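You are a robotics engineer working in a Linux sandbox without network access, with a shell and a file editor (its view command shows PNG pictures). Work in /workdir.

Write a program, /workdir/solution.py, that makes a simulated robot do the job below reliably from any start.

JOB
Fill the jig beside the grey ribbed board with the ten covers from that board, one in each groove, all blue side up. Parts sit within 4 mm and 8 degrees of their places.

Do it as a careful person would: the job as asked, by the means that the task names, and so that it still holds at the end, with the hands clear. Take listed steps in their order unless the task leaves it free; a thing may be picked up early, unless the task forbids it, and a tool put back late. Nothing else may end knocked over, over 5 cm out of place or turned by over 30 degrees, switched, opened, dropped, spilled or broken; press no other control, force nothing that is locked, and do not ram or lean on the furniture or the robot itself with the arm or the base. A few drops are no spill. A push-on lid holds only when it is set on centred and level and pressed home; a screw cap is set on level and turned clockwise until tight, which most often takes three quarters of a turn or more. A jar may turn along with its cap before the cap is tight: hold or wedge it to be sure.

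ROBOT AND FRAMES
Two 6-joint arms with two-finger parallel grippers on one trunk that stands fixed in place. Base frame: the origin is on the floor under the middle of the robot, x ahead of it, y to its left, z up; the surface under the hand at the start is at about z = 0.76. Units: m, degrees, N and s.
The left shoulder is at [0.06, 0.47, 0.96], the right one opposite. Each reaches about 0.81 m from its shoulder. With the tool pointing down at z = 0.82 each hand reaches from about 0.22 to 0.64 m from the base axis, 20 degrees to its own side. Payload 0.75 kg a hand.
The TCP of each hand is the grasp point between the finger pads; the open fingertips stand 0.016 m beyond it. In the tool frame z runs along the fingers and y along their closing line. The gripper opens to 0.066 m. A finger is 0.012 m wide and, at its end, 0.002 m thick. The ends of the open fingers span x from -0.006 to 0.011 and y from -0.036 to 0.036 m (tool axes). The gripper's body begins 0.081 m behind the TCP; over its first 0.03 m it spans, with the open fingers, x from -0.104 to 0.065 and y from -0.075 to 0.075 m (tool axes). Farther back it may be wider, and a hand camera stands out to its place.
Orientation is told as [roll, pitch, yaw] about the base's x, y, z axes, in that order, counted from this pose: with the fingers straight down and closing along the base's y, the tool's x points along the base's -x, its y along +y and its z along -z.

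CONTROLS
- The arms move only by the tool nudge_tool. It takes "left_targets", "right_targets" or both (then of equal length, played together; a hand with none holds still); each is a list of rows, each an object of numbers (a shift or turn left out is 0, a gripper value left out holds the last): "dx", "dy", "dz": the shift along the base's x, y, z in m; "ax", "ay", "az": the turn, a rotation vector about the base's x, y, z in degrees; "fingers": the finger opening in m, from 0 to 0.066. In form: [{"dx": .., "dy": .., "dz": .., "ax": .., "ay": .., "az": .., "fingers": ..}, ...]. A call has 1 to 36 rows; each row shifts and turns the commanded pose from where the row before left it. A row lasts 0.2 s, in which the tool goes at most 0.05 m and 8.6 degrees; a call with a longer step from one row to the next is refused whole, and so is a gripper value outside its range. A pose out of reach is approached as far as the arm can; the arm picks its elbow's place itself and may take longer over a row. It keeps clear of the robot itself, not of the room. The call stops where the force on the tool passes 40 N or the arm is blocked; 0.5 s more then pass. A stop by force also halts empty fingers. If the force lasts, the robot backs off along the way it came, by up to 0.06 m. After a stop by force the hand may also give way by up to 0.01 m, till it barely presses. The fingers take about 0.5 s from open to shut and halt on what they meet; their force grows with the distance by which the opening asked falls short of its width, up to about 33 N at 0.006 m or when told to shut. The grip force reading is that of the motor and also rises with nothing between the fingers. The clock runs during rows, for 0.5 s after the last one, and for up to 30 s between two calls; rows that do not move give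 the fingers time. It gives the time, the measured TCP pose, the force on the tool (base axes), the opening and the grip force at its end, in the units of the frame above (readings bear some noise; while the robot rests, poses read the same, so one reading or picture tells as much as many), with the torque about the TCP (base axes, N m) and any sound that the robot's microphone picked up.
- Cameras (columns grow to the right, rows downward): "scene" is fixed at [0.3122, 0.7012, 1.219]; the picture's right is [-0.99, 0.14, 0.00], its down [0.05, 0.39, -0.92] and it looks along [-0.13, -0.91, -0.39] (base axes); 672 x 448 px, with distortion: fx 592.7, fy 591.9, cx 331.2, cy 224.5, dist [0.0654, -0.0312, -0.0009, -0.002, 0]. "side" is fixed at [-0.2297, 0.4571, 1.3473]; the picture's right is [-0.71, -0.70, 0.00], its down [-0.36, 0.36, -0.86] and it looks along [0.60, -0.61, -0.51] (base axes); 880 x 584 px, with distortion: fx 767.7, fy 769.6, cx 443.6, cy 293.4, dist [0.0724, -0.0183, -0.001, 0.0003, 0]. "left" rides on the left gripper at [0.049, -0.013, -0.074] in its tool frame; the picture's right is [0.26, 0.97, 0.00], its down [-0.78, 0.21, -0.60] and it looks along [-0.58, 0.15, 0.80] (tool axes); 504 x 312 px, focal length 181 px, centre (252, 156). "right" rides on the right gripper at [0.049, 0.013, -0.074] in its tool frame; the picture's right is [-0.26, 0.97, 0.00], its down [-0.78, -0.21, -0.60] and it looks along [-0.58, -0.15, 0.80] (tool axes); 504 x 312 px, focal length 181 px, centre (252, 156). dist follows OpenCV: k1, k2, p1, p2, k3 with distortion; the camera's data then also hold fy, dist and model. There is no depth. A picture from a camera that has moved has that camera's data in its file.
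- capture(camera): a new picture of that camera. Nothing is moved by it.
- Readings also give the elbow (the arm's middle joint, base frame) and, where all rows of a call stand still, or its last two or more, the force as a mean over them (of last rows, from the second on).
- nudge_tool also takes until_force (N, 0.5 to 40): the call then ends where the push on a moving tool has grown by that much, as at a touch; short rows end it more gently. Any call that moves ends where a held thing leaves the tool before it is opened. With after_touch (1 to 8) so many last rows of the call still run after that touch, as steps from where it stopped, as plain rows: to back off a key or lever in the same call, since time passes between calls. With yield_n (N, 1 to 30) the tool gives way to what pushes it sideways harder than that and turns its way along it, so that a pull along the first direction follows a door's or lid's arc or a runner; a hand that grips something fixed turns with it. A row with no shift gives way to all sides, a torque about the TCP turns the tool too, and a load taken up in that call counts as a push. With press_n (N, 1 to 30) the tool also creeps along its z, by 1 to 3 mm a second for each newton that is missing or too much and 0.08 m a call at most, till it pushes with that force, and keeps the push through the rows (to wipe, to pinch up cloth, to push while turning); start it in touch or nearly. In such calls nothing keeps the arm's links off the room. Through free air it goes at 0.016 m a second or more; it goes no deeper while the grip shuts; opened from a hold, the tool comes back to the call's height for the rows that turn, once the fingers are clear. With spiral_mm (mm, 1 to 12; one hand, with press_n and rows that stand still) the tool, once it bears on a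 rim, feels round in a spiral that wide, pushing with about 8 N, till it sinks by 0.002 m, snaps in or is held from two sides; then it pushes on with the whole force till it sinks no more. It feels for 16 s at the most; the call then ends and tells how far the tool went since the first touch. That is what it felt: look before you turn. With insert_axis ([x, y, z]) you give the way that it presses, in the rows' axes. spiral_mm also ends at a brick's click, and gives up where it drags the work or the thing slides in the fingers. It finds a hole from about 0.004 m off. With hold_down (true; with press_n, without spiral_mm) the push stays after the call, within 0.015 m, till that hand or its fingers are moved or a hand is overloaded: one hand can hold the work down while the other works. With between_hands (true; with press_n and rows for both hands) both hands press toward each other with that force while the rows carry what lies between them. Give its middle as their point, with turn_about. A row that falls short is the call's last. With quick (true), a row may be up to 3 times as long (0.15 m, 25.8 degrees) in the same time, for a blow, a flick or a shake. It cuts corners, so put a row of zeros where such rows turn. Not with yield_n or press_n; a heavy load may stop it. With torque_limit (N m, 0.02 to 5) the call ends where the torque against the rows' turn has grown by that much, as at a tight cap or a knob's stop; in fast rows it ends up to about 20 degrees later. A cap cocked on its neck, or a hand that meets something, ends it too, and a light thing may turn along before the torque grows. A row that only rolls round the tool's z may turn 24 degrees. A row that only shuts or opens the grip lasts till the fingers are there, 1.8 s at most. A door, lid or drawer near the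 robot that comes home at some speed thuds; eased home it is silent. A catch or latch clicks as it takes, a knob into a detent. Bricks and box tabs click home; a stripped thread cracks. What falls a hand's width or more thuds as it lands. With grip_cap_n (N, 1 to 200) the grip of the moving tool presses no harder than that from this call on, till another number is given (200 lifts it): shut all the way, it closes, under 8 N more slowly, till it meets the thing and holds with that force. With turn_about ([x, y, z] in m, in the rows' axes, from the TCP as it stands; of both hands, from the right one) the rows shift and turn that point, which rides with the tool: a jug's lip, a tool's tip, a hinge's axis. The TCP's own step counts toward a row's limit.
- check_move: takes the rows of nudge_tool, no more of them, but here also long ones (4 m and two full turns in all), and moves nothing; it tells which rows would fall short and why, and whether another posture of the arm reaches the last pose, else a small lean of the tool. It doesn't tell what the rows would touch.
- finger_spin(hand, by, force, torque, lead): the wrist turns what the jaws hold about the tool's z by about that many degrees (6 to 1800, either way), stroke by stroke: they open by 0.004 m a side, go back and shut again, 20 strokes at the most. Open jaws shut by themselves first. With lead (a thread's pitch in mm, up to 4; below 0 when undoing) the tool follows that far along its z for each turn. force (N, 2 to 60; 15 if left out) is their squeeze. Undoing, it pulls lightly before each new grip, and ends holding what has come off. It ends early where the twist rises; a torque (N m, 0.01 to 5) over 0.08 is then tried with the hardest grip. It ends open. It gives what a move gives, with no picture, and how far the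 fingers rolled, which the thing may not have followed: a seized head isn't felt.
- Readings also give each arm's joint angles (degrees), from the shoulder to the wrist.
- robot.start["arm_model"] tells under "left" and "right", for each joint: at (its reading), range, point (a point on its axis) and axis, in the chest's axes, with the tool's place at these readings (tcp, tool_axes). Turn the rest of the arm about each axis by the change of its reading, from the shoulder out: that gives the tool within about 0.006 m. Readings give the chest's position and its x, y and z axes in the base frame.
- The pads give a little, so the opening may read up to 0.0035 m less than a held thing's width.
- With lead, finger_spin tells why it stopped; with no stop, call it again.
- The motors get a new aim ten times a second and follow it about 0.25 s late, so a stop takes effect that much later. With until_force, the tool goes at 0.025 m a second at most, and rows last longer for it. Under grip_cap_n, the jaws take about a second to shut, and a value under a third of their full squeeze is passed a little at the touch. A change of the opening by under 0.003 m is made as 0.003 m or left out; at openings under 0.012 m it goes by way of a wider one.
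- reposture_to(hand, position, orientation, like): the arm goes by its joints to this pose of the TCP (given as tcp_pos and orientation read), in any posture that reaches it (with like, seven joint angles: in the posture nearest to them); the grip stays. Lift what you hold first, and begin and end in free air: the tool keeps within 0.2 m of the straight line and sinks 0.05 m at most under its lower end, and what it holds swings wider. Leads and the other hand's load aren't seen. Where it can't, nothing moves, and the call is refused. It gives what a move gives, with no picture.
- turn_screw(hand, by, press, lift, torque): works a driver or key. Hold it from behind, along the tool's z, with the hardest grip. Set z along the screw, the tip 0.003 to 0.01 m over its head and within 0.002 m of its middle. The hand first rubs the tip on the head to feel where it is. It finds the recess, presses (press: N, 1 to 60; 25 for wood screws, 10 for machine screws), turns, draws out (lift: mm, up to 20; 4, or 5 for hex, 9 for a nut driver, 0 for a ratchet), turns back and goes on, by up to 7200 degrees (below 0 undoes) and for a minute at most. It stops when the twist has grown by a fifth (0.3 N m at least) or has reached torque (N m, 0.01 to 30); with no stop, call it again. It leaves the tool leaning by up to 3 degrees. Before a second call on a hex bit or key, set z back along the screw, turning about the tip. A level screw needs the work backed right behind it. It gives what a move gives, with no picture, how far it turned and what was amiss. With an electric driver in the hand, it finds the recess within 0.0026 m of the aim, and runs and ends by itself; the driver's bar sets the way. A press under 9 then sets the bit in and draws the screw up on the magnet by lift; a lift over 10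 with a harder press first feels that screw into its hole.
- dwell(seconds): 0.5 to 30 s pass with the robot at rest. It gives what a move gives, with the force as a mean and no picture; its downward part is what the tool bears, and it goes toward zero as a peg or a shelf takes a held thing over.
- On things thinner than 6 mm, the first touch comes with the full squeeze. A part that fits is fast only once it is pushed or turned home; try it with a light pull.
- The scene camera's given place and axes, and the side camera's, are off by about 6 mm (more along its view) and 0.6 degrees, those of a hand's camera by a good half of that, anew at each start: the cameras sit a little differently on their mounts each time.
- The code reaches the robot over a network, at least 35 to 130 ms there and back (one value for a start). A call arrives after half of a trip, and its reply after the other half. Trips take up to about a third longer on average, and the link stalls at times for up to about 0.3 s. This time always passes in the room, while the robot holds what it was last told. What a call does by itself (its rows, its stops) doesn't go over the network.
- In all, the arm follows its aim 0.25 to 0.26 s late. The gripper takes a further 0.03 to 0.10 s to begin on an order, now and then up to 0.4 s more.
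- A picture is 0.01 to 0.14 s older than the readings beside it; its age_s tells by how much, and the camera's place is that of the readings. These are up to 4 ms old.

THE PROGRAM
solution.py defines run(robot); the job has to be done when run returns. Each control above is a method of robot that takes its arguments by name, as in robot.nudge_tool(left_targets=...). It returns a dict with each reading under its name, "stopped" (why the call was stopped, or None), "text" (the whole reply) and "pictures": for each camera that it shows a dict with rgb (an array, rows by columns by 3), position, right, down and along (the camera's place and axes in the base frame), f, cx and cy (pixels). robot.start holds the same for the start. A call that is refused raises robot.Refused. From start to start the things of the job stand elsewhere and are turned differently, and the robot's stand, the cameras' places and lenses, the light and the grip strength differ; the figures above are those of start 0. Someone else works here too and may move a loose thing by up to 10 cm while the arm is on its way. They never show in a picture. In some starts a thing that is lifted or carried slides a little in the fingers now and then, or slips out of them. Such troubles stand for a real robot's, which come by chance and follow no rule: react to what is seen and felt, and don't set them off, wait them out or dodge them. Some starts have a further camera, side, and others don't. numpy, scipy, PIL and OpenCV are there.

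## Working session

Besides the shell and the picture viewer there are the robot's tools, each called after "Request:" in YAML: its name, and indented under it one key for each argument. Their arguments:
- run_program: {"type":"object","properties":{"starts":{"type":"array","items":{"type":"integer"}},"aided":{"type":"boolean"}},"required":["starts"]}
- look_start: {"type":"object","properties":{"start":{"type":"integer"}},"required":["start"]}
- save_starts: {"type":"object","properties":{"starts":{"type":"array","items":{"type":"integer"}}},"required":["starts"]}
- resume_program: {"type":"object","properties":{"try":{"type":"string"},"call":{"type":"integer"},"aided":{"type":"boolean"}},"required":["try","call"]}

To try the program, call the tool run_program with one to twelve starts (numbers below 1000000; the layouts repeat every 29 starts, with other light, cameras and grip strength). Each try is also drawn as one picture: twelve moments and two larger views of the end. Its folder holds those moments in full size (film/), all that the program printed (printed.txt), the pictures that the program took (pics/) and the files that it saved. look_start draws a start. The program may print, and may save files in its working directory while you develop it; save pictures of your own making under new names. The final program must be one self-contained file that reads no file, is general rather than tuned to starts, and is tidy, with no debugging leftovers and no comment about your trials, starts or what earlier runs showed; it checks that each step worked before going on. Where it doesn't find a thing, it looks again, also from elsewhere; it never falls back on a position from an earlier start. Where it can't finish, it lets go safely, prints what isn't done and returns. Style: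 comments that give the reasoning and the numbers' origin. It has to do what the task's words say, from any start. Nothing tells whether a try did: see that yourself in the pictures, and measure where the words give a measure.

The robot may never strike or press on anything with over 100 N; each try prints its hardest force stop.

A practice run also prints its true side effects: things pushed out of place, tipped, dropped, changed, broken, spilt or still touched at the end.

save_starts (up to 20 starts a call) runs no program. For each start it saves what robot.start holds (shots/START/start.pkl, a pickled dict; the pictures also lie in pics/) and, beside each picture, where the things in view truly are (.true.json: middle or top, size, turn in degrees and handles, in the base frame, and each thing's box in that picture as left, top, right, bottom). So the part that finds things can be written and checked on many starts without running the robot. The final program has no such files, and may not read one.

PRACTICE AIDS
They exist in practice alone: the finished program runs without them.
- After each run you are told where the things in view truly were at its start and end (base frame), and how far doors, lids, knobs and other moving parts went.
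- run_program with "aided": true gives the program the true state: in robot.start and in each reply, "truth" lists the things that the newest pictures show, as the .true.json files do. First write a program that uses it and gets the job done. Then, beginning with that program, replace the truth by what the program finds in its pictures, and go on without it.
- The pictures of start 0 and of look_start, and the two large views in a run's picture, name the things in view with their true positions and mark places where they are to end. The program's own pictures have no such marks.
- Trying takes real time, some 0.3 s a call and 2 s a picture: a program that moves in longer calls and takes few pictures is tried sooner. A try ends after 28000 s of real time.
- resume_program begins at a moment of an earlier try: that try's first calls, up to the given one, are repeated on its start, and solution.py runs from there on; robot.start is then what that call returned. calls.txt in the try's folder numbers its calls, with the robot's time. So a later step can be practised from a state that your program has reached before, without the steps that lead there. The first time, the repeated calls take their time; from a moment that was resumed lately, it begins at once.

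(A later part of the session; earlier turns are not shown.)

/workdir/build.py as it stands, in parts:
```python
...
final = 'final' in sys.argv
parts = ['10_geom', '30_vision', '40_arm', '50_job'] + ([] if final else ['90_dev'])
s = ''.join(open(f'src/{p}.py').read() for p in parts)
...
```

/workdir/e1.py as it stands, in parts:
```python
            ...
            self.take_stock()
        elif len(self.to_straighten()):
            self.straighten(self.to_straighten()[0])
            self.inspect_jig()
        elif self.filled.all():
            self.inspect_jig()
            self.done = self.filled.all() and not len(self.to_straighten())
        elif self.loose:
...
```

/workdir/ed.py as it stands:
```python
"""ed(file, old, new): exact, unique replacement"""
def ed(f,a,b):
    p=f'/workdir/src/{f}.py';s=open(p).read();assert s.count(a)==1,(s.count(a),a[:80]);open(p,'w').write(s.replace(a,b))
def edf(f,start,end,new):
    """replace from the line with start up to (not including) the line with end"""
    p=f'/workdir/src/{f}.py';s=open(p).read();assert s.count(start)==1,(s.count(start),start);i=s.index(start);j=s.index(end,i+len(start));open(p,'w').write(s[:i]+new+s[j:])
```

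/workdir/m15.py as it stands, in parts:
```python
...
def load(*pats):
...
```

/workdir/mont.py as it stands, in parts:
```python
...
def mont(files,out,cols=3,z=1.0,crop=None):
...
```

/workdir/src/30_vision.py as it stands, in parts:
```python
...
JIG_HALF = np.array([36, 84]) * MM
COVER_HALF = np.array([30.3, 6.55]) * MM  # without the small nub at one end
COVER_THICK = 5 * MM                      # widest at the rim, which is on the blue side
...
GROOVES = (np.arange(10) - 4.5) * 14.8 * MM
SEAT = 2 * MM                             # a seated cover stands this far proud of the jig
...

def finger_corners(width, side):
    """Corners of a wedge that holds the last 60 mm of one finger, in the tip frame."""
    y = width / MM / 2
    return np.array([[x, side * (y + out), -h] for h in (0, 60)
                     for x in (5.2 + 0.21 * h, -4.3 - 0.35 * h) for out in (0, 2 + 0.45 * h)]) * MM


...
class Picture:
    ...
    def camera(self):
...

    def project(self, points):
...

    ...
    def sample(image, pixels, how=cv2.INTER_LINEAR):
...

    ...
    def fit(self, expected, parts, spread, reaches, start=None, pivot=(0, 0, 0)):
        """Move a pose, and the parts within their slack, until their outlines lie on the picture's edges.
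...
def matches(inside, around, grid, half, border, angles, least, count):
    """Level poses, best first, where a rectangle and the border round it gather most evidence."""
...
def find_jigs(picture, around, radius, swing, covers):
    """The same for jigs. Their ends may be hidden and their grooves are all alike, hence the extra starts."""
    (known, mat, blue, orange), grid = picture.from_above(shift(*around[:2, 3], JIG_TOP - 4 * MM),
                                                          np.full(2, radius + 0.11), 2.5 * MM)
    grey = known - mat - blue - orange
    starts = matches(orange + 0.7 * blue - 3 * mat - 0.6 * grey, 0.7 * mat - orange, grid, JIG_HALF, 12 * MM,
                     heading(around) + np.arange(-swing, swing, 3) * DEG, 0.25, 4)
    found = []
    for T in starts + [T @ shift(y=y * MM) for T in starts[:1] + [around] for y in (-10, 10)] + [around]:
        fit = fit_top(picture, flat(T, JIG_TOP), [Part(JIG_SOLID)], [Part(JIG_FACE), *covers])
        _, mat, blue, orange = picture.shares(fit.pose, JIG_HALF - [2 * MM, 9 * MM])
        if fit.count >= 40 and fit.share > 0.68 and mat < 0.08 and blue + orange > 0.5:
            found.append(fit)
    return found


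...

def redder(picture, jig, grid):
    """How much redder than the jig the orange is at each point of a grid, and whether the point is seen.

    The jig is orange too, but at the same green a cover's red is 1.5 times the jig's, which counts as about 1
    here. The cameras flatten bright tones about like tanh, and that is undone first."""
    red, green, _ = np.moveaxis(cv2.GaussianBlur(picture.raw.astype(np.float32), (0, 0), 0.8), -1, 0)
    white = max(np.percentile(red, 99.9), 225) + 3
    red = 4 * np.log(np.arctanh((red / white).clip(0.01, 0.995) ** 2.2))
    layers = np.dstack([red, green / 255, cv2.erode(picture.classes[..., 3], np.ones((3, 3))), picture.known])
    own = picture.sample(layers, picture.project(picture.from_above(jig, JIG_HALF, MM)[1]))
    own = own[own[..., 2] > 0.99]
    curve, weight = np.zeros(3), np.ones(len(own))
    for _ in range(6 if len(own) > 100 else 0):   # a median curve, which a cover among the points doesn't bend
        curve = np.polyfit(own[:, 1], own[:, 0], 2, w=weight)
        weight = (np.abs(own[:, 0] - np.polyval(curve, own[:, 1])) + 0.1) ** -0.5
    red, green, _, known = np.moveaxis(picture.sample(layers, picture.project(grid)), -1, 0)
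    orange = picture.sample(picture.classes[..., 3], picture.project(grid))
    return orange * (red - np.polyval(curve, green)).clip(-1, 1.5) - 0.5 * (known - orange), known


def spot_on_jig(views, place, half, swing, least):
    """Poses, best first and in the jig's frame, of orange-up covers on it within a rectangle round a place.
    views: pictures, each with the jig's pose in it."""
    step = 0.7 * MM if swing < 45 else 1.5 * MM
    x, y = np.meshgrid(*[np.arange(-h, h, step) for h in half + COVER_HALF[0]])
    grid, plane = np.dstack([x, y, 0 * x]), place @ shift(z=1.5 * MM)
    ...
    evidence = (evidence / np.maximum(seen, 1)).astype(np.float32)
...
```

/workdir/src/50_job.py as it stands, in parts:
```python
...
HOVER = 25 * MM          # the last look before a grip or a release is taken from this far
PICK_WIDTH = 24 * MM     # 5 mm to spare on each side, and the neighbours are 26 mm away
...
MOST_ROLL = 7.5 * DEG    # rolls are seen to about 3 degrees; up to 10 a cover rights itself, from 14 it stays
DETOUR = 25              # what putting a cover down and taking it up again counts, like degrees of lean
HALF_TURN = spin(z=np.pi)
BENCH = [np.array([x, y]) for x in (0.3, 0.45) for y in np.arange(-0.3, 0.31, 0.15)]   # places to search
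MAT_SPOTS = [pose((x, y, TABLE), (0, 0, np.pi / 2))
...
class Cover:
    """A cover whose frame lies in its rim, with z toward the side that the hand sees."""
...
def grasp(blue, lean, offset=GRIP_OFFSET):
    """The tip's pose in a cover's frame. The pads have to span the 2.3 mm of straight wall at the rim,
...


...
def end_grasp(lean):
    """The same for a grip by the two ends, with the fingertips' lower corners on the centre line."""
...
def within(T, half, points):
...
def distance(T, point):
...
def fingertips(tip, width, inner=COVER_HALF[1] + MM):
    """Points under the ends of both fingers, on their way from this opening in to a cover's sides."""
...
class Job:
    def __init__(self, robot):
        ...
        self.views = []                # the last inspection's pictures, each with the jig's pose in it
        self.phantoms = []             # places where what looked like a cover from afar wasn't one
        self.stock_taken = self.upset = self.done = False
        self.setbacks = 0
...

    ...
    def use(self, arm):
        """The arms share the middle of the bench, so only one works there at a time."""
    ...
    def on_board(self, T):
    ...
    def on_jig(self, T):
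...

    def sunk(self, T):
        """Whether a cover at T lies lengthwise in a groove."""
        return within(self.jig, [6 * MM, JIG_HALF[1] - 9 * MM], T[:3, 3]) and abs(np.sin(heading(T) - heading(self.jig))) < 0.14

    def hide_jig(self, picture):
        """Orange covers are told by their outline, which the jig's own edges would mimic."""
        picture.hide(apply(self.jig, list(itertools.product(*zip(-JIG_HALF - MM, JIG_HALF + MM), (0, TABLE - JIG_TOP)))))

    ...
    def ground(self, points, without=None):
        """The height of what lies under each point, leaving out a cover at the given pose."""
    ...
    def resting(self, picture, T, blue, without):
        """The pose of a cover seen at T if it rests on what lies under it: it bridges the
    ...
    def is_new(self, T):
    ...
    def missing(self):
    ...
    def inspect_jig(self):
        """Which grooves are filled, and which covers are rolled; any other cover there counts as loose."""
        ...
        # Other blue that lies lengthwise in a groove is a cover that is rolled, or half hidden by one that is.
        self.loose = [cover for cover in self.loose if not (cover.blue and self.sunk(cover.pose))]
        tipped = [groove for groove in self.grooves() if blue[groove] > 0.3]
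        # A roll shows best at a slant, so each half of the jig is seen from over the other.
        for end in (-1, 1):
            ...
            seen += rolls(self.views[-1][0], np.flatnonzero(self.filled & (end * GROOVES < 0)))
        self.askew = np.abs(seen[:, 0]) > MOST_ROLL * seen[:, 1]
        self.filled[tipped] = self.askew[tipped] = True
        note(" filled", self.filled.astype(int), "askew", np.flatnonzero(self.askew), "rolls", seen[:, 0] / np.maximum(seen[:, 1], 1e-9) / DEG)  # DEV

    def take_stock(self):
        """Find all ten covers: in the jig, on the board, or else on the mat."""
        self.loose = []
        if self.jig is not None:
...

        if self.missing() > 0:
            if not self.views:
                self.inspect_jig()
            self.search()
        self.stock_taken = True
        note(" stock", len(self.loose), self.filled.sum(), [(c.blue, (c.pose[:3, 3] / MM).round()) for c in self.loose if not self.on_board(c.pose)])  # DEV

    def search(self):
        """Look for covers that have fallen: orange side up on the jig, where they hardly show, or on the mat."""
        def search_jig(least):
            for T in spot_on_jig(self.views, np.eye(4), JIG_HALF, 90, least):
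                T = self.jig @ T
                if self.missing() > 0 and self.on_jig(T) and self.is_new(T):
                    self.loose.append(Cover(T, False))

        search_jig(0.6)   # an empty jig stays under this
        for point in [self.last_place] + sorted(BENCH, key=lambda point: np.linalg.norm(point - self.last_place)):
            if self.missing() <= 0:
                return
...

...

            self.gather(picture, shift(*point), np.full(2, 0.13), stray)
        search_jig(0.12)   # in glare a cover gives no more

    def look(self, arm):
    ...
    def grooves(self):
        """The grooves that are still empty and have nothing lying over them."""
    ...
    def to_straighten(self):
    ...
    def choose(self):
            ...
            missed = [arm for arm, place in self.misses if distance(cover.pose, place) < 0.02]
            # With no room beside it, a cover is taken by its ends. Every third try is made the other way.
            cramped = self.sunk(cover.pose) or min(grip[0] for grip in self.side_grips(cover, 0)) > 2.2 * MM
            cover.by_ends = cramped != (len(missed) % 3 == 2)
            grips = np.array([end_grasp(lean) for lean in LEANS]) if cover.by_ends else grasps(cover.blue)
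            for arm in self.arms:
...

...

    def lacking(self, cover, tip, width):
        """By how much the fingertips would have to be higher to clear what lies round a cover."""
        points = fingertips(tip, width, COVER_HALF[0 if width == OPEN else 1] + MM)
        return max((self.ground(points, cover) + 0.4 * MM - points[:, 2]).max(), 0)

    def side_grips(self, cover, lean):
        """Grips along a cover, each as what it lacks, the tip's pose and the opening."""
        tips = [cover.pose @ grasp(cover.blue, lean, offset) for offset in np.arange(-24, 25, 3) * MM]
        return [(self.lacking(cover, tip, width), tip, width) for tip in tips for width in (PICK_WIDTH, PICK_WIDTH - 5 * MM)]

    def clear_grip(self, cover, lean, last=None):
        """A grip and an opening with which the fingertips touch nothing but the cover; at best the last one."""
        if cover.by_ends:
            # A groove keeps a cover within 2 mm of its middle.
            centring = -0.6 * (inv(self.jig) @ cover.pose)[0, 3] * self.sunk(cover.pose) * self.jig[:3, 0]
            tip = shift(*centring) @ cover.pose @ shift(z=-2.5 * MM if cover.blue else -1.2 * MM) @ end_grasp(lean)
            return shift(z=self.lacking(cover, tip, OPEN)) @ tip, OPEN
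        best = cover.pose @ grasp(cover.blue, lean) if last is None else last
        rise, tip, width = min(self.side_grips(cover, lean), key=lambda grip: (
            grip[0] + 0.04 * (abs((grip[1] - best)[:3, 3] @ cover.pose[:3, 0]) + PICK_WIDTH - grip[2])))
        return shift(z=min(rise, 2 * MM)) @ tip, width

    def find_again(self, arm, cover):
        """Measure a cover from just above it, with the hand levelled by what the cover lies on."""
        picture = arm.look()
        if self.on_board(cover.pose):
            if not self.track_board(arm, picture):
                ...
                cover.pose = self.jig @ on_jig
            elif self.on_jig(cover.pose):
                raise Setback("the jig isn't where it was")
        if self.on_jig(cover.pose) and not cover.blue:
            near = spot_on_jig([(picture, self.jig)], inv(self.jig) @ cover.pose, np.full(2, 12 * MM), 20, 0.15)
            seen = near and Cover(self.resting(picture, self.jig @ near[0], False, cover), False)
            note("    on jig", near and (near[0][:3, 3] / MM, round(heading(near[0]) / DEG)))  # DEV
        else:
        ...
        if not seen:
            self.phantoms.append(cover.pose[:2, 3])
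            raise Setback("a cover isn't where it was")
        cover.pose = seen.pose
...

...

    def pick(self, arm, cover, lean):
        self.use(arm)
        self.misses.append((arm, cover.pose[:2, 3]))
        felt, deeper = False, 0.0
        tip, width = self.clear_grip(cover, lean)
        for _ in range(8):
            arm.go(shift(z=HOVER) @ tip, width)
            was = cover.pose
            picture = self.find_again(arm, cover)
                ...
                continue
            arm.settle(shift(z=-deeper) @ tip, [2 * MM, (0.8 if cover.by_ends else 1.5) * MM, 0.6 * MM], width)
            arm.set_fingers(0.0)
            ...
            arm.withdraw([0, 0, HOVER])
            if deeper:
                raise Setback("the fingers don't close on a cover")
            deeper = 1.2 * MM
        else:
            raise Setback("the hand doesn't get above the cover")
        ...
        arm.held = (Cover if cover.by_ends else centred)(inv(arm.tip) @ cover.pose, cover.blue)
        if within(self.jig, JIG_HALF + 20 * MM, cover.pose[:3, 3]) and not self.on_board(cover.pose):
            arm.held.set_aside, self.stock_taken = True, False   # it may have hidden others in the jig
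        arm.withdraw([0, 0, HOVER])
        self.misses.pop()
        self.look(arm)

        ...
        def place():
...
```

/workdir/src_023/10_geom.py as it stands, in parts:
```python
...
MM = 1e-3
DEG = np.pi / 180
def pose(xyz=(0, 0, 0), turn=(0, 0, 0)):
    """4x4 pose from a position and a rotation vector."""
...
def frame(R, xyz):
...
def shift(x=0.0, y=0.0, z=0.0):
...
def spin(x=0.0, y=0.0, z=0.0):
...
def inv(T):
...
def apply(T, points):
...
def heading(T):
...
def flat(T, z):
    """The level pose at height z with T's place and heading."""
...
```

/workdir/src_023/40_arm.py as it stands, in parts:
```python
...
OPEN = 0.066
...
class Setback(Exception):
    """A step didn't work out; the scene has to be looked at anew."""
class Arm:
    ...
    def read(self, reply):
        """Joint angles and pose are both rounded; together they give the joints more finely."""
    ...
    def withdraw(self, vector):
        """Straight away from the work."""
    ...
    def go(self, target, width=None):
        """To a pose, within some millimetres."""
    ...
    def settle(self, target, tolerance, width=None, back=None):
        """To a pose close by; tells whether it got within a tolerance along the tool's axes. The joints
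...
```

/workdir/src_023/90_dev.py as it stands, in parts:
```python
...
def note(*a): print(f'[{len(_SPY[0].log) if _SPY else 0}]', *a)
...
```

View /workdir/v/a.png

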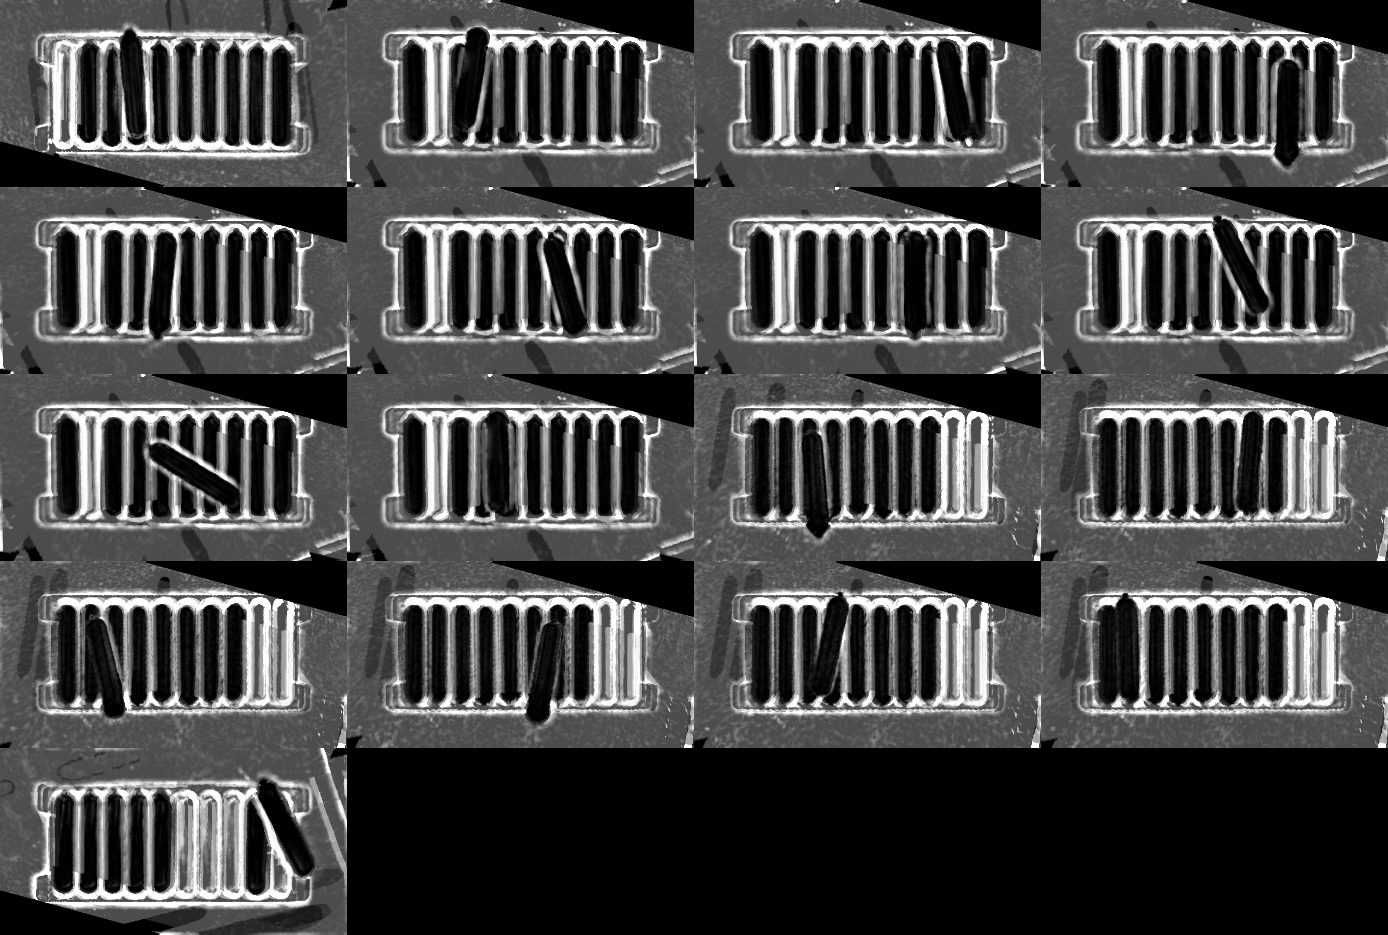

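```bash
cd /workdir && cat > m18.py <<'E'
from m15 import *
def seams(picture, jig, grid, filled):
    points = apply(jig, grid + [0, 0, SEAT + COVER_THICK])
    pixels = picture.project(points)
    blue = picture.sample(picture.rgb[..., 2].copy(), pixels)
    known, _, is_blue, _ = np.moveaxis(picture.sample(picture.classes, pixels), -1, 0)
    disc = cv2.getStructuringElement(cv2.MORPH_ELLIPSE, (K, K))
    dip = 1 - blue / np.maximum(cv2.morphologyEx(blue, cv2.MORPH_CLOSE, disc), 1)
    seam = np.maximum(((dip - LO) / CAP).clip(0, 1), 1 - cv2.morphologyEx(is_blue, cv2.MORPH_CLOSE, disc))
    ray = points - picture.camera[:3, 3]
    x, y, _ = np.moveaxis(apply(inv(jig), points - ray / ray[..., 2:] * COVER_THICK), -1, 0)
    beyond = np.hypot((np.abs(x) - 25 * MM).clip(0), np.abs(y[..., None] - GROOVES[filled]).min(-1, initial=1)) - COVER_HALF[1]
    due = (0.5 + (beyond + 0.25*MM) / MM).clip(0, 1)
    known = cv2.erode(known, np.ones((3,3)))
    return known * seam, known * due, known * due * (1 - seam), known * seam * (1 - due), known
K=9;CAP=.15;LO=.03;step=.6*MM
def maps(views,filled):
    x, y = np.meshgrid(*[np.arange(-h, h, step) for h in JIG_HALF + 25 * MM])
    grid = np.dstack([x, y, 0 * x])
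    *m, seen = np.sum([seams(p, J, grid, filled) for p, J in views], 0)
    return [(a / np.maximum(seen, 1)).astype(np.float32) for a in m], grid
def detect(M,grid,a=2,b=.5,inset=.7,border=2.):
    seam,due,hidden,new=M
    inside = np.minimum(hidden,.5) - a * seam; around = b * (new - hidden)
    half=COVER_HALF - [1.5*MM+inset*MM,inset*MM]
    F=matches(inside, around, grid, half, border * MM, np.arange(-90, 90, 2.5) * DEG, -5, 1)
    T=F[0];u=np.abs(apply(inv(T),grid)[...,:2]);B=(u<half).all(-1);r=(u<half+border*MM).all(-1)&~B
    return T,inside[B].mean()+around[r].mean()
if __name__=='__main__':
    D=[s for s in load('024','023') if s['filled'].sum()>=3]
    for s in D: s['m']=maps(s['views'],s['filled'])
    for kw in (dict(),dict(a=1),dict(a=1,b=1),dict(a=.5,b=.3),dict(a=1,b=.3,inset=.2)):
        neg=[];print(kw)
        for s in D:
            C=s['covers'];C=C[(C[:,2]>1.5)]
            T,sc=detect(*s['m'],**kw)
            if len(C): 
                e=inv(pose((*C[0,:2]*MM,0),(0,0,C[0,3]*DEG)))@T
                print(f'{sc:.2f}({e[0,3]/MM:.0f},{e[1,3]/MM:.0f},{(heading(e)/DEG+90)%180-90:.0f})',end=' ')
            else: neg.append((round(sc,2),s['name'][4:],s['pic']))
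        print('\n  neg',[(float(a),b,c) for a,b,c in sorted(neg)[::-1][:6]])
E
time python3 m18.py
```

```text
{}
0.20(0,-0,1) 0.24(-2,0,2) 0.20(2,0,-1) 0.26(3,-0,1) 0.14(-0,0,-2) 0.21(1,0,0) 0.25(-0,0,0) 0.19(-0,-0,0) 0.24(-2,0,1) 0.25(-1,0,-1) 0.20(2,1,-2) 0.07(2,-0,-1) 0.19(2,1,-2) 0.23(1,-0,0) 0.14(-1,1,-0) 0.16(1,-0,-2) 0.33(-0,-0,-1) 0.28(0,-1,-0) 0.22(1,-0,0) 
  neg [(0.20000000298023224, 'start14', 26), (0.18000000715255737, 'start16', 149), (0.17000000178813934, 'start16', 117), (0.17000000178813934, 'start16', 109), (0.15000000596046448, 'start16', 100), (0.05000000074505806, 'start16', 68)]
{'a': 1}
0.22(-3,-1,1) 0.26(-2,0,2) 0.20(2,0,2) 0.26(4,-0,1) 0.15(-0,0,-2) 0.22(1,0,0) 0.26(-1,0,0) 0.20(-0,-0,0) 0.25(-2,0,1) 0.26(-1,0,-1) 0.22(3,1,-2) 0.09(-1,-0,-4) 0.21(2,1,-2) 0.24(2,-0,0) 0.15(-2,1,-0) 0.18(-1,-0,-2) 0.36(1,-0,-1) 0.32(0,-1,-0) 0.30(1,-0,0) 
  neg [(0.25999999046325684, 'start16', 109), (0.25999999046325684, 'start14', 26), (0.20999999344348907, 'start16', 149), (0.20000000298023224, 'start16', 117), (0.18000000715255737, 'start16', 100), (0.17000000178813934, 'start16', 68)]
{'a': 1, 'b': 1}
0.30(-4,-1,1) 0.32(-3,1,2) 0.29(-2,-0,-1) 0.29(6,-1,1) 0.24(-2,1,-2) 0.28(2,-0,0) 0.33(-2,0,0) 0.26(8,-0,0) 0.37(-2,0,1) 0.34(-1,0,-1) 0.23(4,0,-2) 0.10(3,-1,-4) 0.22(2,1,-2) 0.25(2,-0,0) 0.16(-2,1,-0) 0.20(2,-0,-2) 0.28(1,-0,-1) 0.20(0,-1,-0) 0.18(2,-0,0) 
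  neg [(0.46000000834465027, 'start16', 109), (0.41999998688697815, 'start14', 26), (0.2800000011920929, 'start16', 117), (0.25999999046325684, 'start16', 100), (0.15000000596046448, 'start16', 84), (0.14000000059604645, 'start14', 64)]
{'a': 0.5, 'b': 0.3}
0.21(-4,-1,1) 0.24(-3,1,2) 0.18(-1,0,2) 0.27(5,-1,1) 0.14(0,0,-2) 0.20(2,-0,0) 0.23(1,0,0) 0.19(-2,-0,0) 0.21(-3,0,1) 0.24(-1,0,-1) 0.23(4,0,-2) 0.11(-1,-0,-4) 0.21(2,1,-2) 0.24(2,-0,0) 0.16(-2,1,-0) 0.18(-2,-0,-2) 0.41(1,-0,-1) 0.40(0,-1,-0) 0.39(1,-0,0) 
  neg [(0.33000001311302185, 'start16', 149), (0.3100000023841858, 'start16', 68), (0.30000001192092896, 'start11', 56), (0.30000001192092896, 'start11', 50), (0.23000000417232513, 'start16', 109), (0.23000000417232513, 'start14', 26)]
{'a': 1, 'b': 0.3, 'inset': 0.2}
0.19(-1,-0,1) 0.23(-2,0,2) 0.19(2,0,-1) 0.25(3,-0,1) 0.14(-0,0,-2) 0.21(1,0,0) 0.22(0,1,0) 0.20(1,-0,0) 0.21(-1,-0,-2) 0.21(-1,0,2) 0.20(1,0,-2) 0.11(-0,0,-1) 0.19(2,1,-2) 0.23(1,-0,0) 0.16(0,0,-0) 0.16(-1,-0,0) 0.39(-0,-0,-1) 0.37(1,-1,-0) 0.33(0,-1,0) 
  neg [(0.3100000023841858, 'start16', 149), (0.23999999463558197, 'start16', 68), (0.18000000715255737, 'start11', 56), (0.17000000178813934, 'start11', 50), (0.1599999964237213, 'start16', 109), (0.1599999964237213, 'start14', 26)]
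real	3m13.055s
user	3m2.770s
sys	0m5.528s
```

```bash
cd /workdir && cat > e2.py <<'E'
from ed import *
ed('30_vision','''        if fit.count >= 40 and fit.share > 0.68 and mat < 0.08 and blue + orange > 0.5:
''','''        # In overexposed pictures much of the jig is white, and then the outline has to be all the surer.
        coloured = blue + orange > (0.2 if fit.count >= 80 and fit.share > 0.78 else 0.5)
        if fit.count >= 40 and fit.share > 0.68 and mat < 0.08 and coloured:
''')
ed('30_vision','''def finger_corners(width, side):
    """Corners of a wedge that holds the last 60 mm of one finger, in the tip frame."""
    y = width / MM / 2
    return np.array([[x, side * (y + out), -h] for h in (0, 60)
''','''def finger_corners(width, side, heights=(0, 60)):
    """Corners of a wedge that holds one finger, so many mm from its end, in the tip frame."""
    y = width / MM / 2
    return np.array([[x, side * (y + out), -h] for h in heights
''')
ed('30_vision','''def redder(picture, jig, grid):
    """How much redder than the jig the orange is at each point of a grid, and whether the point is seen.
''','''def redder(picture, jig, grid):
    """How much redder than the jig the orange is at each point of a grid on it, and whether the point is seen.
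''')
edf('30_vision','''    red, green, _, known = np.moveaxis(picture.sample(layers''','''    return orange * (red''','''    pixels = picture.project(apply(jig, grid + [0, 0, 1.5 * MM]))
    red, green, _, known = np.moveaxis(picture.sample(layers, pixels), -1, 0)
    orange = picture.sample(picture.classes[..., 3], pixels)
''')
p='/workdir/src/30_vision.py';s=open(p).read();s=s[:s.index('def spot_on_jig')]+'''def seams(picture, jig, grid, filled):
    """At the height of a blue cover on top of the seated ones: for each point of a grid, whether it is
    no blue face, whether it is one though none is due, the reverse, and whether the point is seen.

    The 2 mm seams between seated covers are darker in blue than what is beside them; highlights aren't."""
    points = apply(jig, grid + [0, 0, SEAT + COVER_THICK])
    pixels, disc = picture.project(points), cv2.getStructuringElement(cv2.MORPH_ELLIPSE, (9, 9))
    blue = picture.sample(picture.rgb[..., 2].copy(), pixels)
    known, _, is_blue, _ = np.moveaxis(picture.sample(picture.classes, pixels), -1, 0)
    dip = 1 - blue / np.maximum(cv2.morphologyEx(blue, cv2.MORPH_CLOSE, disc), 1)
    seam = np.maximum(((dip - 0.03) / 0.15).clip(0, 1), 1 - cv2.morphologyEx(is_blue, cv2.MORPH_CLOSE, disc))
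    rays = points - picture.camera[:3, 3]
    x, y, _ = np.moveaxis(apply(inv(jig), points - rays / rays[..., 2:] * COVER_THICK), -1, 0)
    off_axis = np.hypot((np.abs(x) - 25 * MM).clip(0), np.abs(y[..., None] - GROOVES[filled]).min(-1, initial=1))
    due = (0.75 + (off_axis - COVER_HALF[1]) / MM).clip(0, 1)
    known = cv2.erode(known, np.ones((3, 3)))
    return known * seam, known * due * (1 - seam), known * seam * (1 - due), known


def spot_on_jig(views, blue, filled, least, place=np.eye(4), half=JIG_HALF, swing=90):
    """Poses, best first and in the jig's frame, of covers that lie on it within a rectangle round a place.

    Neither orange on the jig nor blue on seated covers has an outline to fit.
    views: pictures, each with the jig's pose in it."""
    step = 0.7 * MM if blue or swing < 45 else 1.5 * MM
    x, y = np.meshgrid(*[np.arange(-h, h, step) for h in half + COVER_HALF[0]])
    grid = apply(place, np.dstack([x, y, 0 * x]))
    *sums, seen = np.sum([seams(*view, grid, filled) if blue else redder(*view, grid) for view in views], 0)
    means = (sums / np.maximum(seen, 1)).astype(np.float32)
    if blue:
        seam, hidden, new = means
        evidence = np.minimum(hidden, 0.5) - 2 * seam, 0.5 * (new - hidden)
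        body, border = COVER_HALF - [2.2 * MM, 0.7 * MM], 2 * MM
    else:
        evidence, body, border = (means[0], -means[0].clip(0)), COVER_HALF - 0.5 * MM, 4 * MM
    angles = np.arange(-swing, swing + 1, 2 if swing < 45 else 3 if blue else 5) * DEG
    found = matches(*evidence, np.dstack([x, y, 0 * x]), body, border, angles, least, 3)
    return [place @ shift(z=blue * (SEAT + COVER_THICK)) @ T for T in found]
''';open(p,'w').write(s)

ed('50_job','''        self.loose = [cover for cover in self.loose if not (cover.blue and self.sunk(cover.pose))]
        tipped = [groove for groove in self.grooves() if blue[groove] > 0.3]
''','''        self.loose = [cover for cover in self.loose if not (cover.blue and self.sunk(cover.pose))]
''')
ed('50_job','''        self.askew = np.abs(seen[:, 0]) > MOST_ROLL * seen[:, 1]
''','''        self.askew = np.abs(seen[:, 0]) > MOST_ROLL * seen[:, 1]
        for T in spot_on_jig(self.views, True, blue > 0.3, SURE_ON_JIG[True]):
            T = self.jig @ T
            if self.on_jig(T) and not self.sunk(T) and self.is_new(T):
                self.loose.append(Cover(T, True))
        tipped = [groove for groove in self.grooves() if blue[groove] > 0.3]
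''')
ed('50_job','''            if not self.views:
                self.inspect_jig()
            self.search()
''','''            if not self.views:
                self.inspect_jig()
            if not self.cluttered():   # else more may show once the jig is cleared
                self.search()
''')
edf('50_job','''    def search(self):''','''        for point in [self.last_place]''','''    def search(self):
        """Look for covers that have fallen: on the jig, where they hardly show, or on the mat."""
        def search_jig(least):
            for blue in (False, True):
                for T in spot_on_jig(self.views, blue, self.filled, least[blue]):
                    T = self.jig @ T
                    if self.missing() > 0 and self.on_jig(T) and self.is_new(T):
                        self.loose.append(Cover(T, blue))

        search_jig(SURE_ON_JIG)
''')
ed('50_job','''        search_jig(0.12)   # in glare a cover gives no more
''','''        if self.missing() > 0:
            self.phantoms = []
            search_jig(FAINT_ON_JIG)
''')
ed('50_job','''HALF_TURN = spin(z=np.pi)
''','''# Scores of spot_on_jig, for orange and for blue: what a tidy jig stays under, and what a cover gives even in glare.
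SURE_ON_JIG, FAINT_ON_JIG = (0.6, 0.12), (0.12, 0.05)
HALF_TURN = spin(z=np.pi)
''')
ed('50_job','''    def sunk(self, T):
''','''    def cluttered(self):
        return any(self.on_jig(cover.pose) for cover in self.loose)

    def sunk(self, T):
''')
ed('50_job','''        elif len(self.to_straighten()):
''','''        elif len(self.to_straighten()) and not self.cluttered():
''')
ed('50_job','''        elif self.filled.all():
            self.inspect_jig()
''','''        elif self.filled.all() and not len(self.to_straighten()):
            self.inspect_jig()
''')
ed('50_job','''        self.phantoms = []             # places where what looked like a cover from afar wasn't one
''','''        self.phantoms = []             # places where what looked like a cover couldn't be picked up
''')
edf('50_job','''        if self.on_jig(cover.pose) and not cover.blue:
''','''            note("    on jig"''','''        if self.on_jig(cover.pose):
            near = spot_on_jig([(picture, self.jig)], cover.blue, self.filled, FAINT_ON_JIG[cover.blue],
                               flat(inv(self.jig) @ cover.pose, 0), np.full(2, 12 * MM), 20)
            seen = near and Cover(self.resting(picture, self.jig @ near[0], cover.blue, cover), cover.blue)
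''')
ed('50_job','''            self.phantoms.append(cover.pose[:2, 3])
            raise Setback("a cover isn't where it was")''','''            raise Setback("a cover isn't where it was")''')
edf('50_job','''    def pick(self, arm, cover, lean):''','''        tip, width = self.clear_grip(cover, lean)
''','''    def pick(self, arm, cover, lean):
        self.use(arm)
        self.misses.append((arm, cover.pose[:2, 3]))
        self.phantoms.append(cover.pose[:2, 3])
        # One from the jig is set aside, as it may have hidden others; so the grip on it can as well be deep.
        from_jig = within(self.jig, JIG_HALF + 20 * MM, cover.pose[:3, 3]) and not self.on_board(cover.pose)
        felt = missed = False
''')
ed('50_job','''            arm.settle(shift(z=-deeper) @ tip,''','''            deeper = 1.2 * MM * (missed or from_jig and cover.blue)
            arm.settle(shift(z=-deeper) @ tip,''')
ed('50_job','''            if deeper:
                raise Setback("the fingers don't close on a cover")
            deeper = 1.2 * MM
''','''            if missed:
                raise Setback("the fingers don't close on a cover")
            missed = True
''')
ed('50_job','''        if within(self.jig, JIG_HALF + 20 * MM, cover.pose[:3, 3]) and not self.on_board(cover.pose):
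            arm.held.set_aside, self.stock_taken = True, False   # it may have hidden others in the jig
        arm.withdraw([0, 0, HOVER])
        self.misses.pop()
''','''        if from_jig:
            arm.held.set_aside, self.stock_taken = True, False
        arm.withdraw([0, 0, HOVER])
        del self.misses[-1], self.phantoms[-1]
''')
edf('50_job','''    def lacking(self, cover, tip, width):''','''    def find_again''','''    def lacking(self, cover, tip, width):
        """By how much the hand would have to be higher for its fingers to clear what lies round a cover."""
        backs = [apply(tip, finger_corners(width + MM, side, range(2, 17, 2))) for side in (1, -1)]
        points = np.vstack([fingertips(tip, width, COVER_HALF[0 if width == OPEN else 1] + MM), *backs])
        return max((self.ground(points, cover) + 0.4 * MM - points[:, 2]).max(), 0)

    def grips(self, cover, by_ends, lean):
        """The grips of one kind on a cover, each as what it lacks, the tip's pose and the opening."""
        if by_ends:
            # A groove keeps a cover within 2 mm of its middle.
            centring = -0.6 * (inv(self.jig) @ cover.pose)[0, 3] * self.in_groove(cover) * self.jig[:3, 0]
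            middle = shift(*centring) @ cover.pose @ shift(z=-2.5 * MM if cover.blue else -1.2 * MM)
            grips = [(middle @ shift(y=y * MM) @ end_grasp(lean), OPEN) for y in (0, -2.5, 2.5)]
        else:
            grips = [(cover.pose @ grasp(cover.blue, lean, x * MM) @ shift(y=y * MM), PICK_WIDTH - narrower * MM)
                     for x in range(-24, 25, 3) for y, narrower in ((0, 0), (0, 5), (-1, 5), (1, 5))]
        return [(self.lacking(cover, tip, width), tip, width) for tip, width in grips]

    def clear_grip(self, cover, lean, last=None):
        """A grip and an opening with which the fingers touch nothing but the cover; at best the last one."""
        grips = self.grips(cover, cover.by_ends, lean)
        best = last if last is not None else grips[0][1] if cover.by_ends else cover.pose @ grasp(cover.blue, lean)
        rise, tip, width = min(grips, key=lambda grip: grip[0] + 0.04 * (distance(grip[1], best[:2, 3]) - grip[2]))
        return shift(z=min(rise, 2.2 * MM)) @ tip, width

''')
edf('50_job','''            # With no room beside it, a cover is taken''','''            grips = np.array([end_grasp''','''            # With no room beside it, a cover is taken by its ends, and with none there either it waits for
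            # the others to go. A grip can spare about half its depth. Every third try is made the other way.
            spare = (1 if cover.blue else 2.2) * MM
            beside, beyond = (max(min(grip[0] for grip in self.grips(cover, by_ends, 0)) - spare, 0) for by_ends in (False, True))
            urgency -= 40 * min(beside, beyond) / MM
            cover.by_ends = (self.in_groove(cover) or beyond < beside) != (len(missed) % 3 == 2)
''')
ed('50_job','''    def hide_jig(self, picture):
''','''    def in_groove(self, cover):
        """The same for a loose cover; a blue one in a groove wouldn't count as loose."""
        return not cover.blue and self.sunk(cover.pose)

    def hide_jig(self, picture):
''')
E
python3 e2.py && python3 build.py && cat > m19.py <<'E'
from m15 import *
import time
D=[s for s in load('024','023') if s['filled'].sum()>=3];neg=[]
for s in D:
    C=s['covers'];C=C[(C[:,2]>1.5)&(C[:,4]<60)]
    t=time.time();F=spot_on_jig(s['views'],True,s['filled'],.12);t=time.time()-t
    F=[T for T in F if within(np.eye(4),JIG_HALF,T[:3,3])]
    def err(T):
        e=inv(pose((*C[0,:2]*MM,0),(0,0,C[0,3]*DEG)))@T
        return f'({e[0,3]/MM:.0f},{e[1,3]/MM:.1f},{(heading(e)/DEG+90)%180-90:.0f})'
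    if len(C):
        P=pose((*C[0,:2]*MM+[.002,.002],0),(0,0,C[0,3]*DEG+.05))
        print(s['name'],s['pic'],[err(T) for T in F],'single',[[err(T) for T in spot_on_jig([v],True,s['filled'],.05,P,np.full(2,12*MM),20)[:1]] for v in s['views']],round(t,1))
    elif F: print('NEG',s['name'],s['pic'],[((T[:2,3]/MM).round(),round(heading(T)/DEG)) for T in F],s['covers'][s['covers'][:,4]>5].round())
E
time python3 m19.py
```

```text
1652 lines
024_start12 76 ['(-1,-0.5,2)'] single [['(-2,-0.1,-1)'], ['(-1,-0.7,1)'], ['(1,0.1,-1)']] 0.4
024_start2 86 ['(-2,0.7,3)'] single [['(-2,1.1,3)'], ['(0,-0.2,1)'], ['(-2,0.4,1)']] 0.4
024_start2 91 ['(3,0.4,1)'] single [['(2,-0.1,-1)'], ['(1,-0.2,-1)'], ['(1,0.5,1)']] 0.4
024_start2 96 ['(3,-0.5,1)'] single [['(3,-0.3,1)'], ['(2,-0.4,1)'], ['(3,0.4,-1)']] 0.4
024_start2 101 ['(-1,0.5,-1)'] single [['(-1,0.3,-1)'], ['(-1,0.3,-1)'], ['(-0,0.3,-1)']] 0.4
024_start2 106 ['(0,0.0,0)'] single [['(0,0.3,1)'], ['(1,-0.4,-1)'], ['(2,0.4,1)']] 0.4
024_start2 111 ['(-0,0.0,0)'] single [['(-0,0.2,-1)'], ['(1,0.3,1)'], ['(-0,0.9,1)']] 0.4
024_start2 116 ['(-0,-0.4,-1)'] single [['(-0,-0.2,1)'], ['(2,-0.8,1)'], ['(0,-0.2,1)']] 0.4
024_start2 121 ['(-2,0.0,1)'] single [['(-2,0.2,-1)'], ['(1,-0.4,-1)'], ['(-2,0.2,1)']] 0.4
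024_start2 126 ['(-1,0.1,-1)'] single [['(3,2.4,3)'], ['(-1,-0.6,-1)'], ['(-1,0.1,1)']] 0.4
024_start27 135 ['(2,0.7,-2)'] single [['(1,0.8,-1)'], ['(1,0.0,-1)'], ['(3,0.8,-1)']] 0.4
024_start27 140 [] single [[], ['(0,0.4,-3)'], ['(-1,0.3,1)']] 0.4
024_start27 145 ['(1,0.6,-2)'] single [['(2,1.1,-3)'], ['(2,-0.3,1)'], ['(1,1.1,-1)']] 0.4
024_start27 150 ['(2,-0.4,1)'] single [['(1,-0.1,1)'], ['(1,-0.1,1)'], ['(3,-0.0,1)']] 0.4
024_start27 155 ['(-1,0.8,0)'] single [['(1,-0.1,-3)'], ['(-1,0.5,-1)'], ['(13,0.5,1)']] 0.4
024_start27 160 ['(1,-0.3,-2)'] single [['(2,0.2,-1)'], ['(-1,-0.6,-1)'], ['(1,1.6,1)']] 0.4
023_start1 45 ['(-0,0.2,-1)'] single [['(0,0.4,1)'], ['(-0,-0.3,-1)'], ['(0,0.4,-1)']] 0.4
NEG 023_start14 26 [(array([ -4., -10.]), 0)] [[ -3. -11.   1.   0.  23.]]
023_start16 61 ['(1,-1.3,0)'] single [['(1,-1.2,1)'], ['(1,-2.6,1)'], ['(1,-0.5,1)']] 0.4
NEG 023_start16 100 [(array([ 0., 52.]), 0)] [[-44. -17. -14. -89. 180.]
 [ -1.  53.   0.   0.  11.]]
NEG 023_start16 109 [(array([ 0., 52.]), 0), (array([  1., -11.]), 0)] [[-44. -17. -14. -89. 180.]
 [ -0. -11.   1.   0.  23.]
 [ -1.  53.   0.   0.  11.]]
NEG 023_start16 117 [(array([ 0., 52.]), 0)] [[-44. -17. -14. -89. 180.]
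 [ -1.  53.   0.   0.  11.]]
023_start3 62 ['(1,-0.0,-1)'] single [['(0,-0.2,-1)'], ['(1,-1.6,1)'], ['(3,0.6,-1)']] 0.5
real	0m35.682s
user	0m32.939s
sys	0m2.290s
```

```bash
cd /workdir && python3 tr.py 023_start16 | grep -E "groove (1|8) " | cut -c1-100 | tail -22; grep -E "filled|straighten" runs/023_start16/printed.txt | cut -c1-140; cat > m16.py <<'E'
from m15 import *
D=load('023_start16');ims=[]
for s in [s for s in D if s['pic'] in (84,100,109,134)]:
    print(s['name'],s['pic'],s['filled'].astype(int),s['covers'][s['covers'][:,4]>4])
    for p,J in s['views']:
        x,y=np.meshgrid(np.arange(-45,45,.33)*MM,np.arange(-90,90,.33)*MM,indexing='ij')
        ims.append(p.sample(p.raw,p.project(apply(J@shift(z=2*MM),np.dstack([x,y,0*x]))),cv2.INTER_CUBIC))
mont(ims,'v/a.png',cols=3,z=.95)
E
python3 m16.py
```

```text
52 nudge_tool groove 8 (-2.4, 0.6, 8.0, -175.0, 0)
109 nudge_tool groove 8 (-2.5, -0.4, 8.0, -176.0, 0)
226 nudge_tool groove 1 (1.4, -0.5, 8.0, 5.0, 0)
230 nudge_tool groove 1 (-0.5, -0.4, 8.0, 5.0, 0)
319 nudge_tool groove 8 (-3.4, -0.4, 8.0, -176.0, 0)
319 nudge_tool groove 1 (0.4, -0.4, 8.0, 5.0, 0)
320 nudge_tool groove 1 (0.4, -0.4, 8.0, 4.0, 0)
321 nudge_tool groove 8 (-2.3, -0.6, 8.0, -177.0, 0)
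321 nudge_tool groove 1 (0.3, -0.3, 8.0, 3.0, 0)
322 nudge_tool groove 8 (-2.3, 0.4, 8.0, -177.0, 0)
322 nudge_tool groove 1 (0.3, -0.3, 8.0, 2.0, 0)
323 nudge_tool groove 8 (-3.2, -0.7, 8.0, -178.0, 0)
323 nudge_tool groove 1 (1.2, -0.3, 8.0, 2.0, 0)
357 nudge_tool groove 1 (1.1, -1.3, 8.0, 2.0, 12)
358 nudge_tool groove 1 (1.1, -1.3, 8.0, 2.0, 11)
514 nudge_tool groove 8 (-2.1, 0.2, 8.0, -179.0, 0)
514 nudge_tool groove 1 (2.1, -0.2, 8.0, 2.0, 0)
515 nudge_tool groove 8 (-1.1, 0.2, 8.0, -179.0, 0)
543 nudge_tool groove 8 (-1.1, 0.2, 8.0, -178.0, 0)
545 nudge_tool groove 1 (3.1, -0.3, 8.0, 2.0, 0)
546 nudge_tool groove 8 (-0.1, 0.2, 8.0, -178.0, 0)
546 nudge_tool groove 1 (1.1, -0.2, 8.0, 2.0, 0)
[63]  filled [0 1 0 0 0 0 0 0 0 1] askew [] rolls [ 0.  -2.1  0.   0.   0.   0.   0.   0.   0.  -1.5]
[88]  filled [0 1 0 0 0 0 0 0 0 1] askew [] rolls [ 0.  -1.4  0.   0.   0.   0.   0.   0.   0.  -2. ]
[120]  filled [1 1 0 0 0 0 0 0 0 1] askew [] rolls [ 1.6  2.   0.   0.   0.   0.   0.   0.   0.  -1.5]
[146]  filled [1 1 0 0 0 0 0 1 0 1] askew [] rolls [ 2.   2.8  0.   0.   0.   0.   0.   1.5  0.  -1.3]
[245]  filled [1 1 1 1 0 0 0 0 1 1] askew [] rolls [ 2.1  3.4  1.   1.7  0.   0.   0.   0.  -2.8  6.5]
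[269]  filled [1 1 1 1 0 0 0 0 1 1] askew [] rolls [ 2.1  3.5  0.6  1.   0.   0.   0.   0.  -3.   6.5]
[297]  filled [1 1 1 1 0 0 0 0 1 1] askew [] rolls [ 1.9  3.4  0.9  1.   0.   0.   0.   0.  -2.8  6. ]
[337]  filled [1 1 1 1 0 0 0 0 1 1] askew [] rolls [ 1.7  4.   4.3  4.3  0.   0.   0.   0.  -3.2 -1.3]
[402]  filled [1 1 1 1 0 0 0 1 1 1] askew [] rolls [ 1.8  4.2  4.3  4.2  0.   0.   0.  -4.6  3.1 -1.2]
[437]  filled [1 1 1 1 1 0 0 1 1 1] askew [3 4] rolls [  1.4   3.7   4.    0.  -26.4   0.    0.   -4.1   4.2  -0.8]
[444] straighten 3
[464]  filled [1 1 1 1 1 0 0 1 1 1] askew [] rolls [ 1.7  4.2  4.9 -1.  -0.2  0.   0.  -4.3  2.7 -2. ]
[530]  filled [1 1 1 1 1 1 0 1 1 1] askew [] rolls [ 1.5  1.8  1.7  0.4  0.1  1.6  0.  -5.8 -5.9 -1.5]
[595]  filled [1 1 1 1 1 1 0 1 1 1] askew [] rolls [ 1.3  2.6  2.8  2.2  2.   2.5  0.  -5.7 -6.1 -2.7]
[619]  filled [1 1 1 1 1 1 1 1 1 1] askew [] rolls [ 0.8  1.8  1.9  1.5  0.9 -2.9 -3.7 -6.3 -6.4 -3.1]
10 of 10 grooves are filled.
023_start16 84 [1 1 1 1 0 0 0 0 1 1] [[-43.64 -17.49 -14.   -89.   180.  ]]
023_start16 100 [1 1 1 1 0 0 0 1 1 1] [[-43.64 -17.49 -14.   -89.   180.  ]
 [ -1.15  53.07   0.     0.    11.  ]]
023_start16 109 [1 1 1 1 1 0 0 1 1 1] [[-43.64 -17.49 -14.   -89.   180.  ]
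 [ -0.38 -10.99   1.     0.    23.  ]
 [ -1.15  53.07   0.     0.    11.  ]]
023_start16 134 [1 1 1 1 1 1 0 1 1 1] [[-46.29 -16.19 -14.    85.   180.  ]]
```

View /workdir/v/a.png

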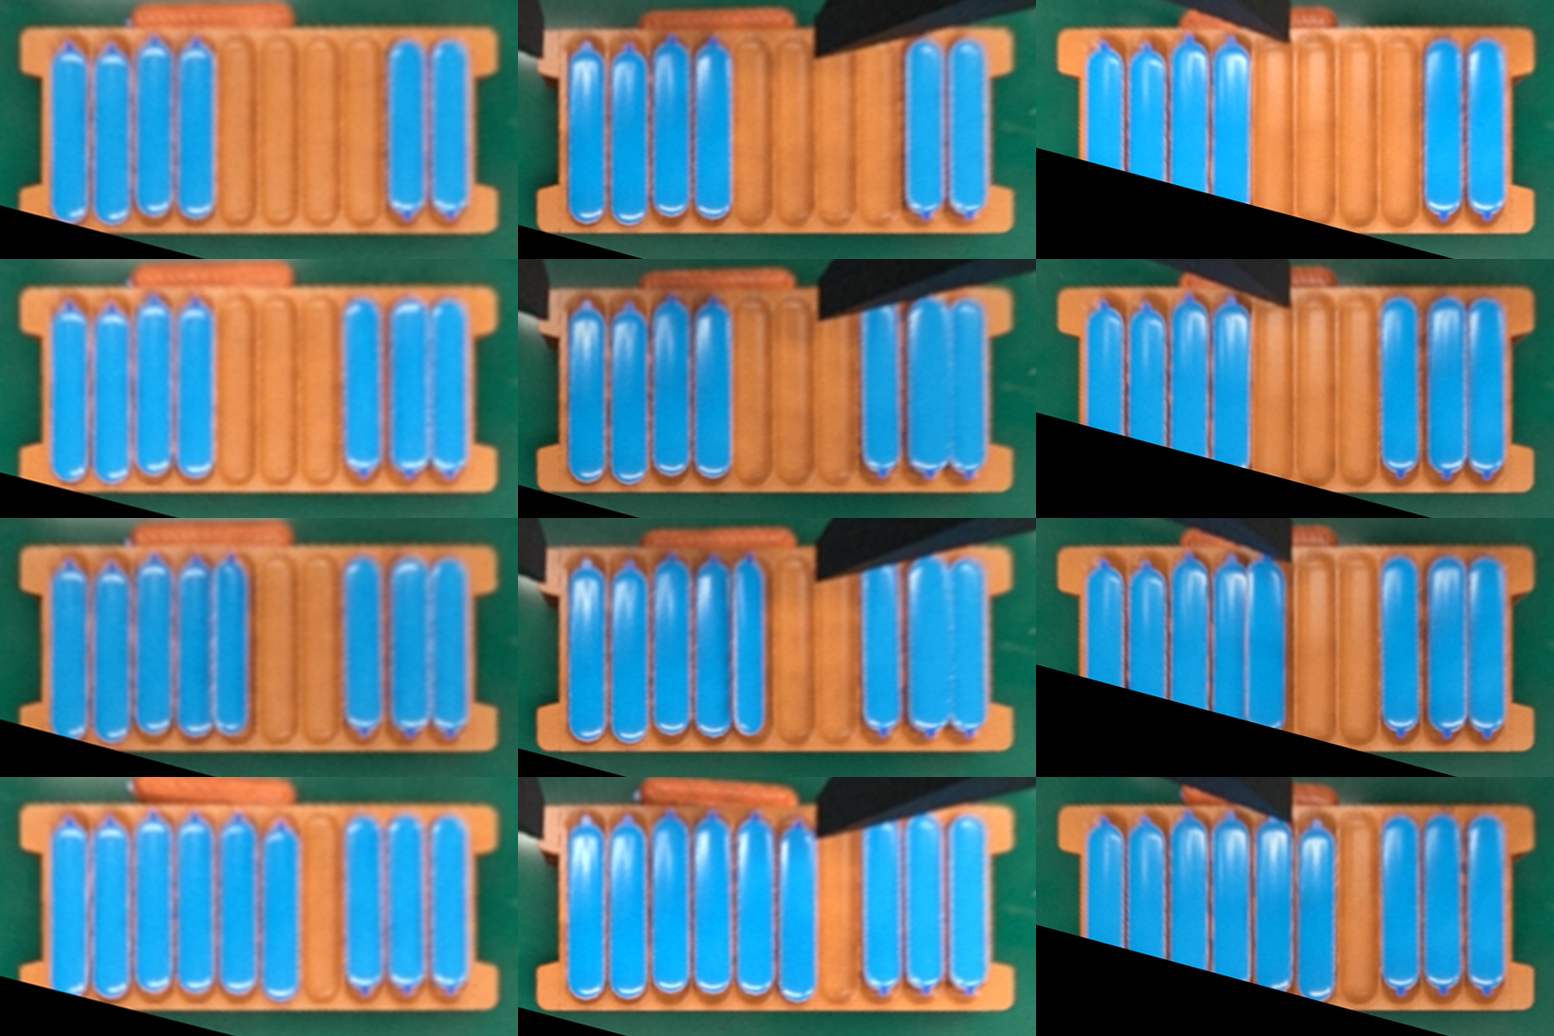

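```bash
cd /workdir && (timeout 570 python3 m15.py 015 016 017 019 > ds1.txt 2>&1 &  timeout 570 python3 m15.py 018 020 021 022 > ds2.txt 2>&1; wait); cat ds1.txt ds2.txt | tr '\n' ' '; ls ds | wc -l
```

```text
runs/015_start1 1 runs/015_start2 1 Traceback (most recent call last):   File "/workdir/m15.py", line 32, in <module>     D=sets(d[5:])   File "/workdir/m15.py", line 27, in sets     out.append(dict(name=name,pic=views[-3][0],views=V,filled=filled,covers=np.array([c for c in C if abs(c[0])<55 and abs(c[1])<105]).reshape(-1,5)))                                   ~~~~~^^^^ IndexError: list index out of range Traceback (most recent call last):   File "/workdir/m15.py", line 32, in <module>     D=sets(d[5:])   File "/workdir/m15.py", line 9, in sets     R=Run(name);L=[l for l in open(f'runs/{name}/printed.txt') if l.strip()];out=[];views=[];pic=None   File "/workdir/dv.py", line 14, in __init__     s.gain={k:white_balance(s.st['pictures'][k]['rgb']) for k in ('left','right')}                             ~~~~~~~~~~~~~~~~^^^ KeyError: 'left' 12
```

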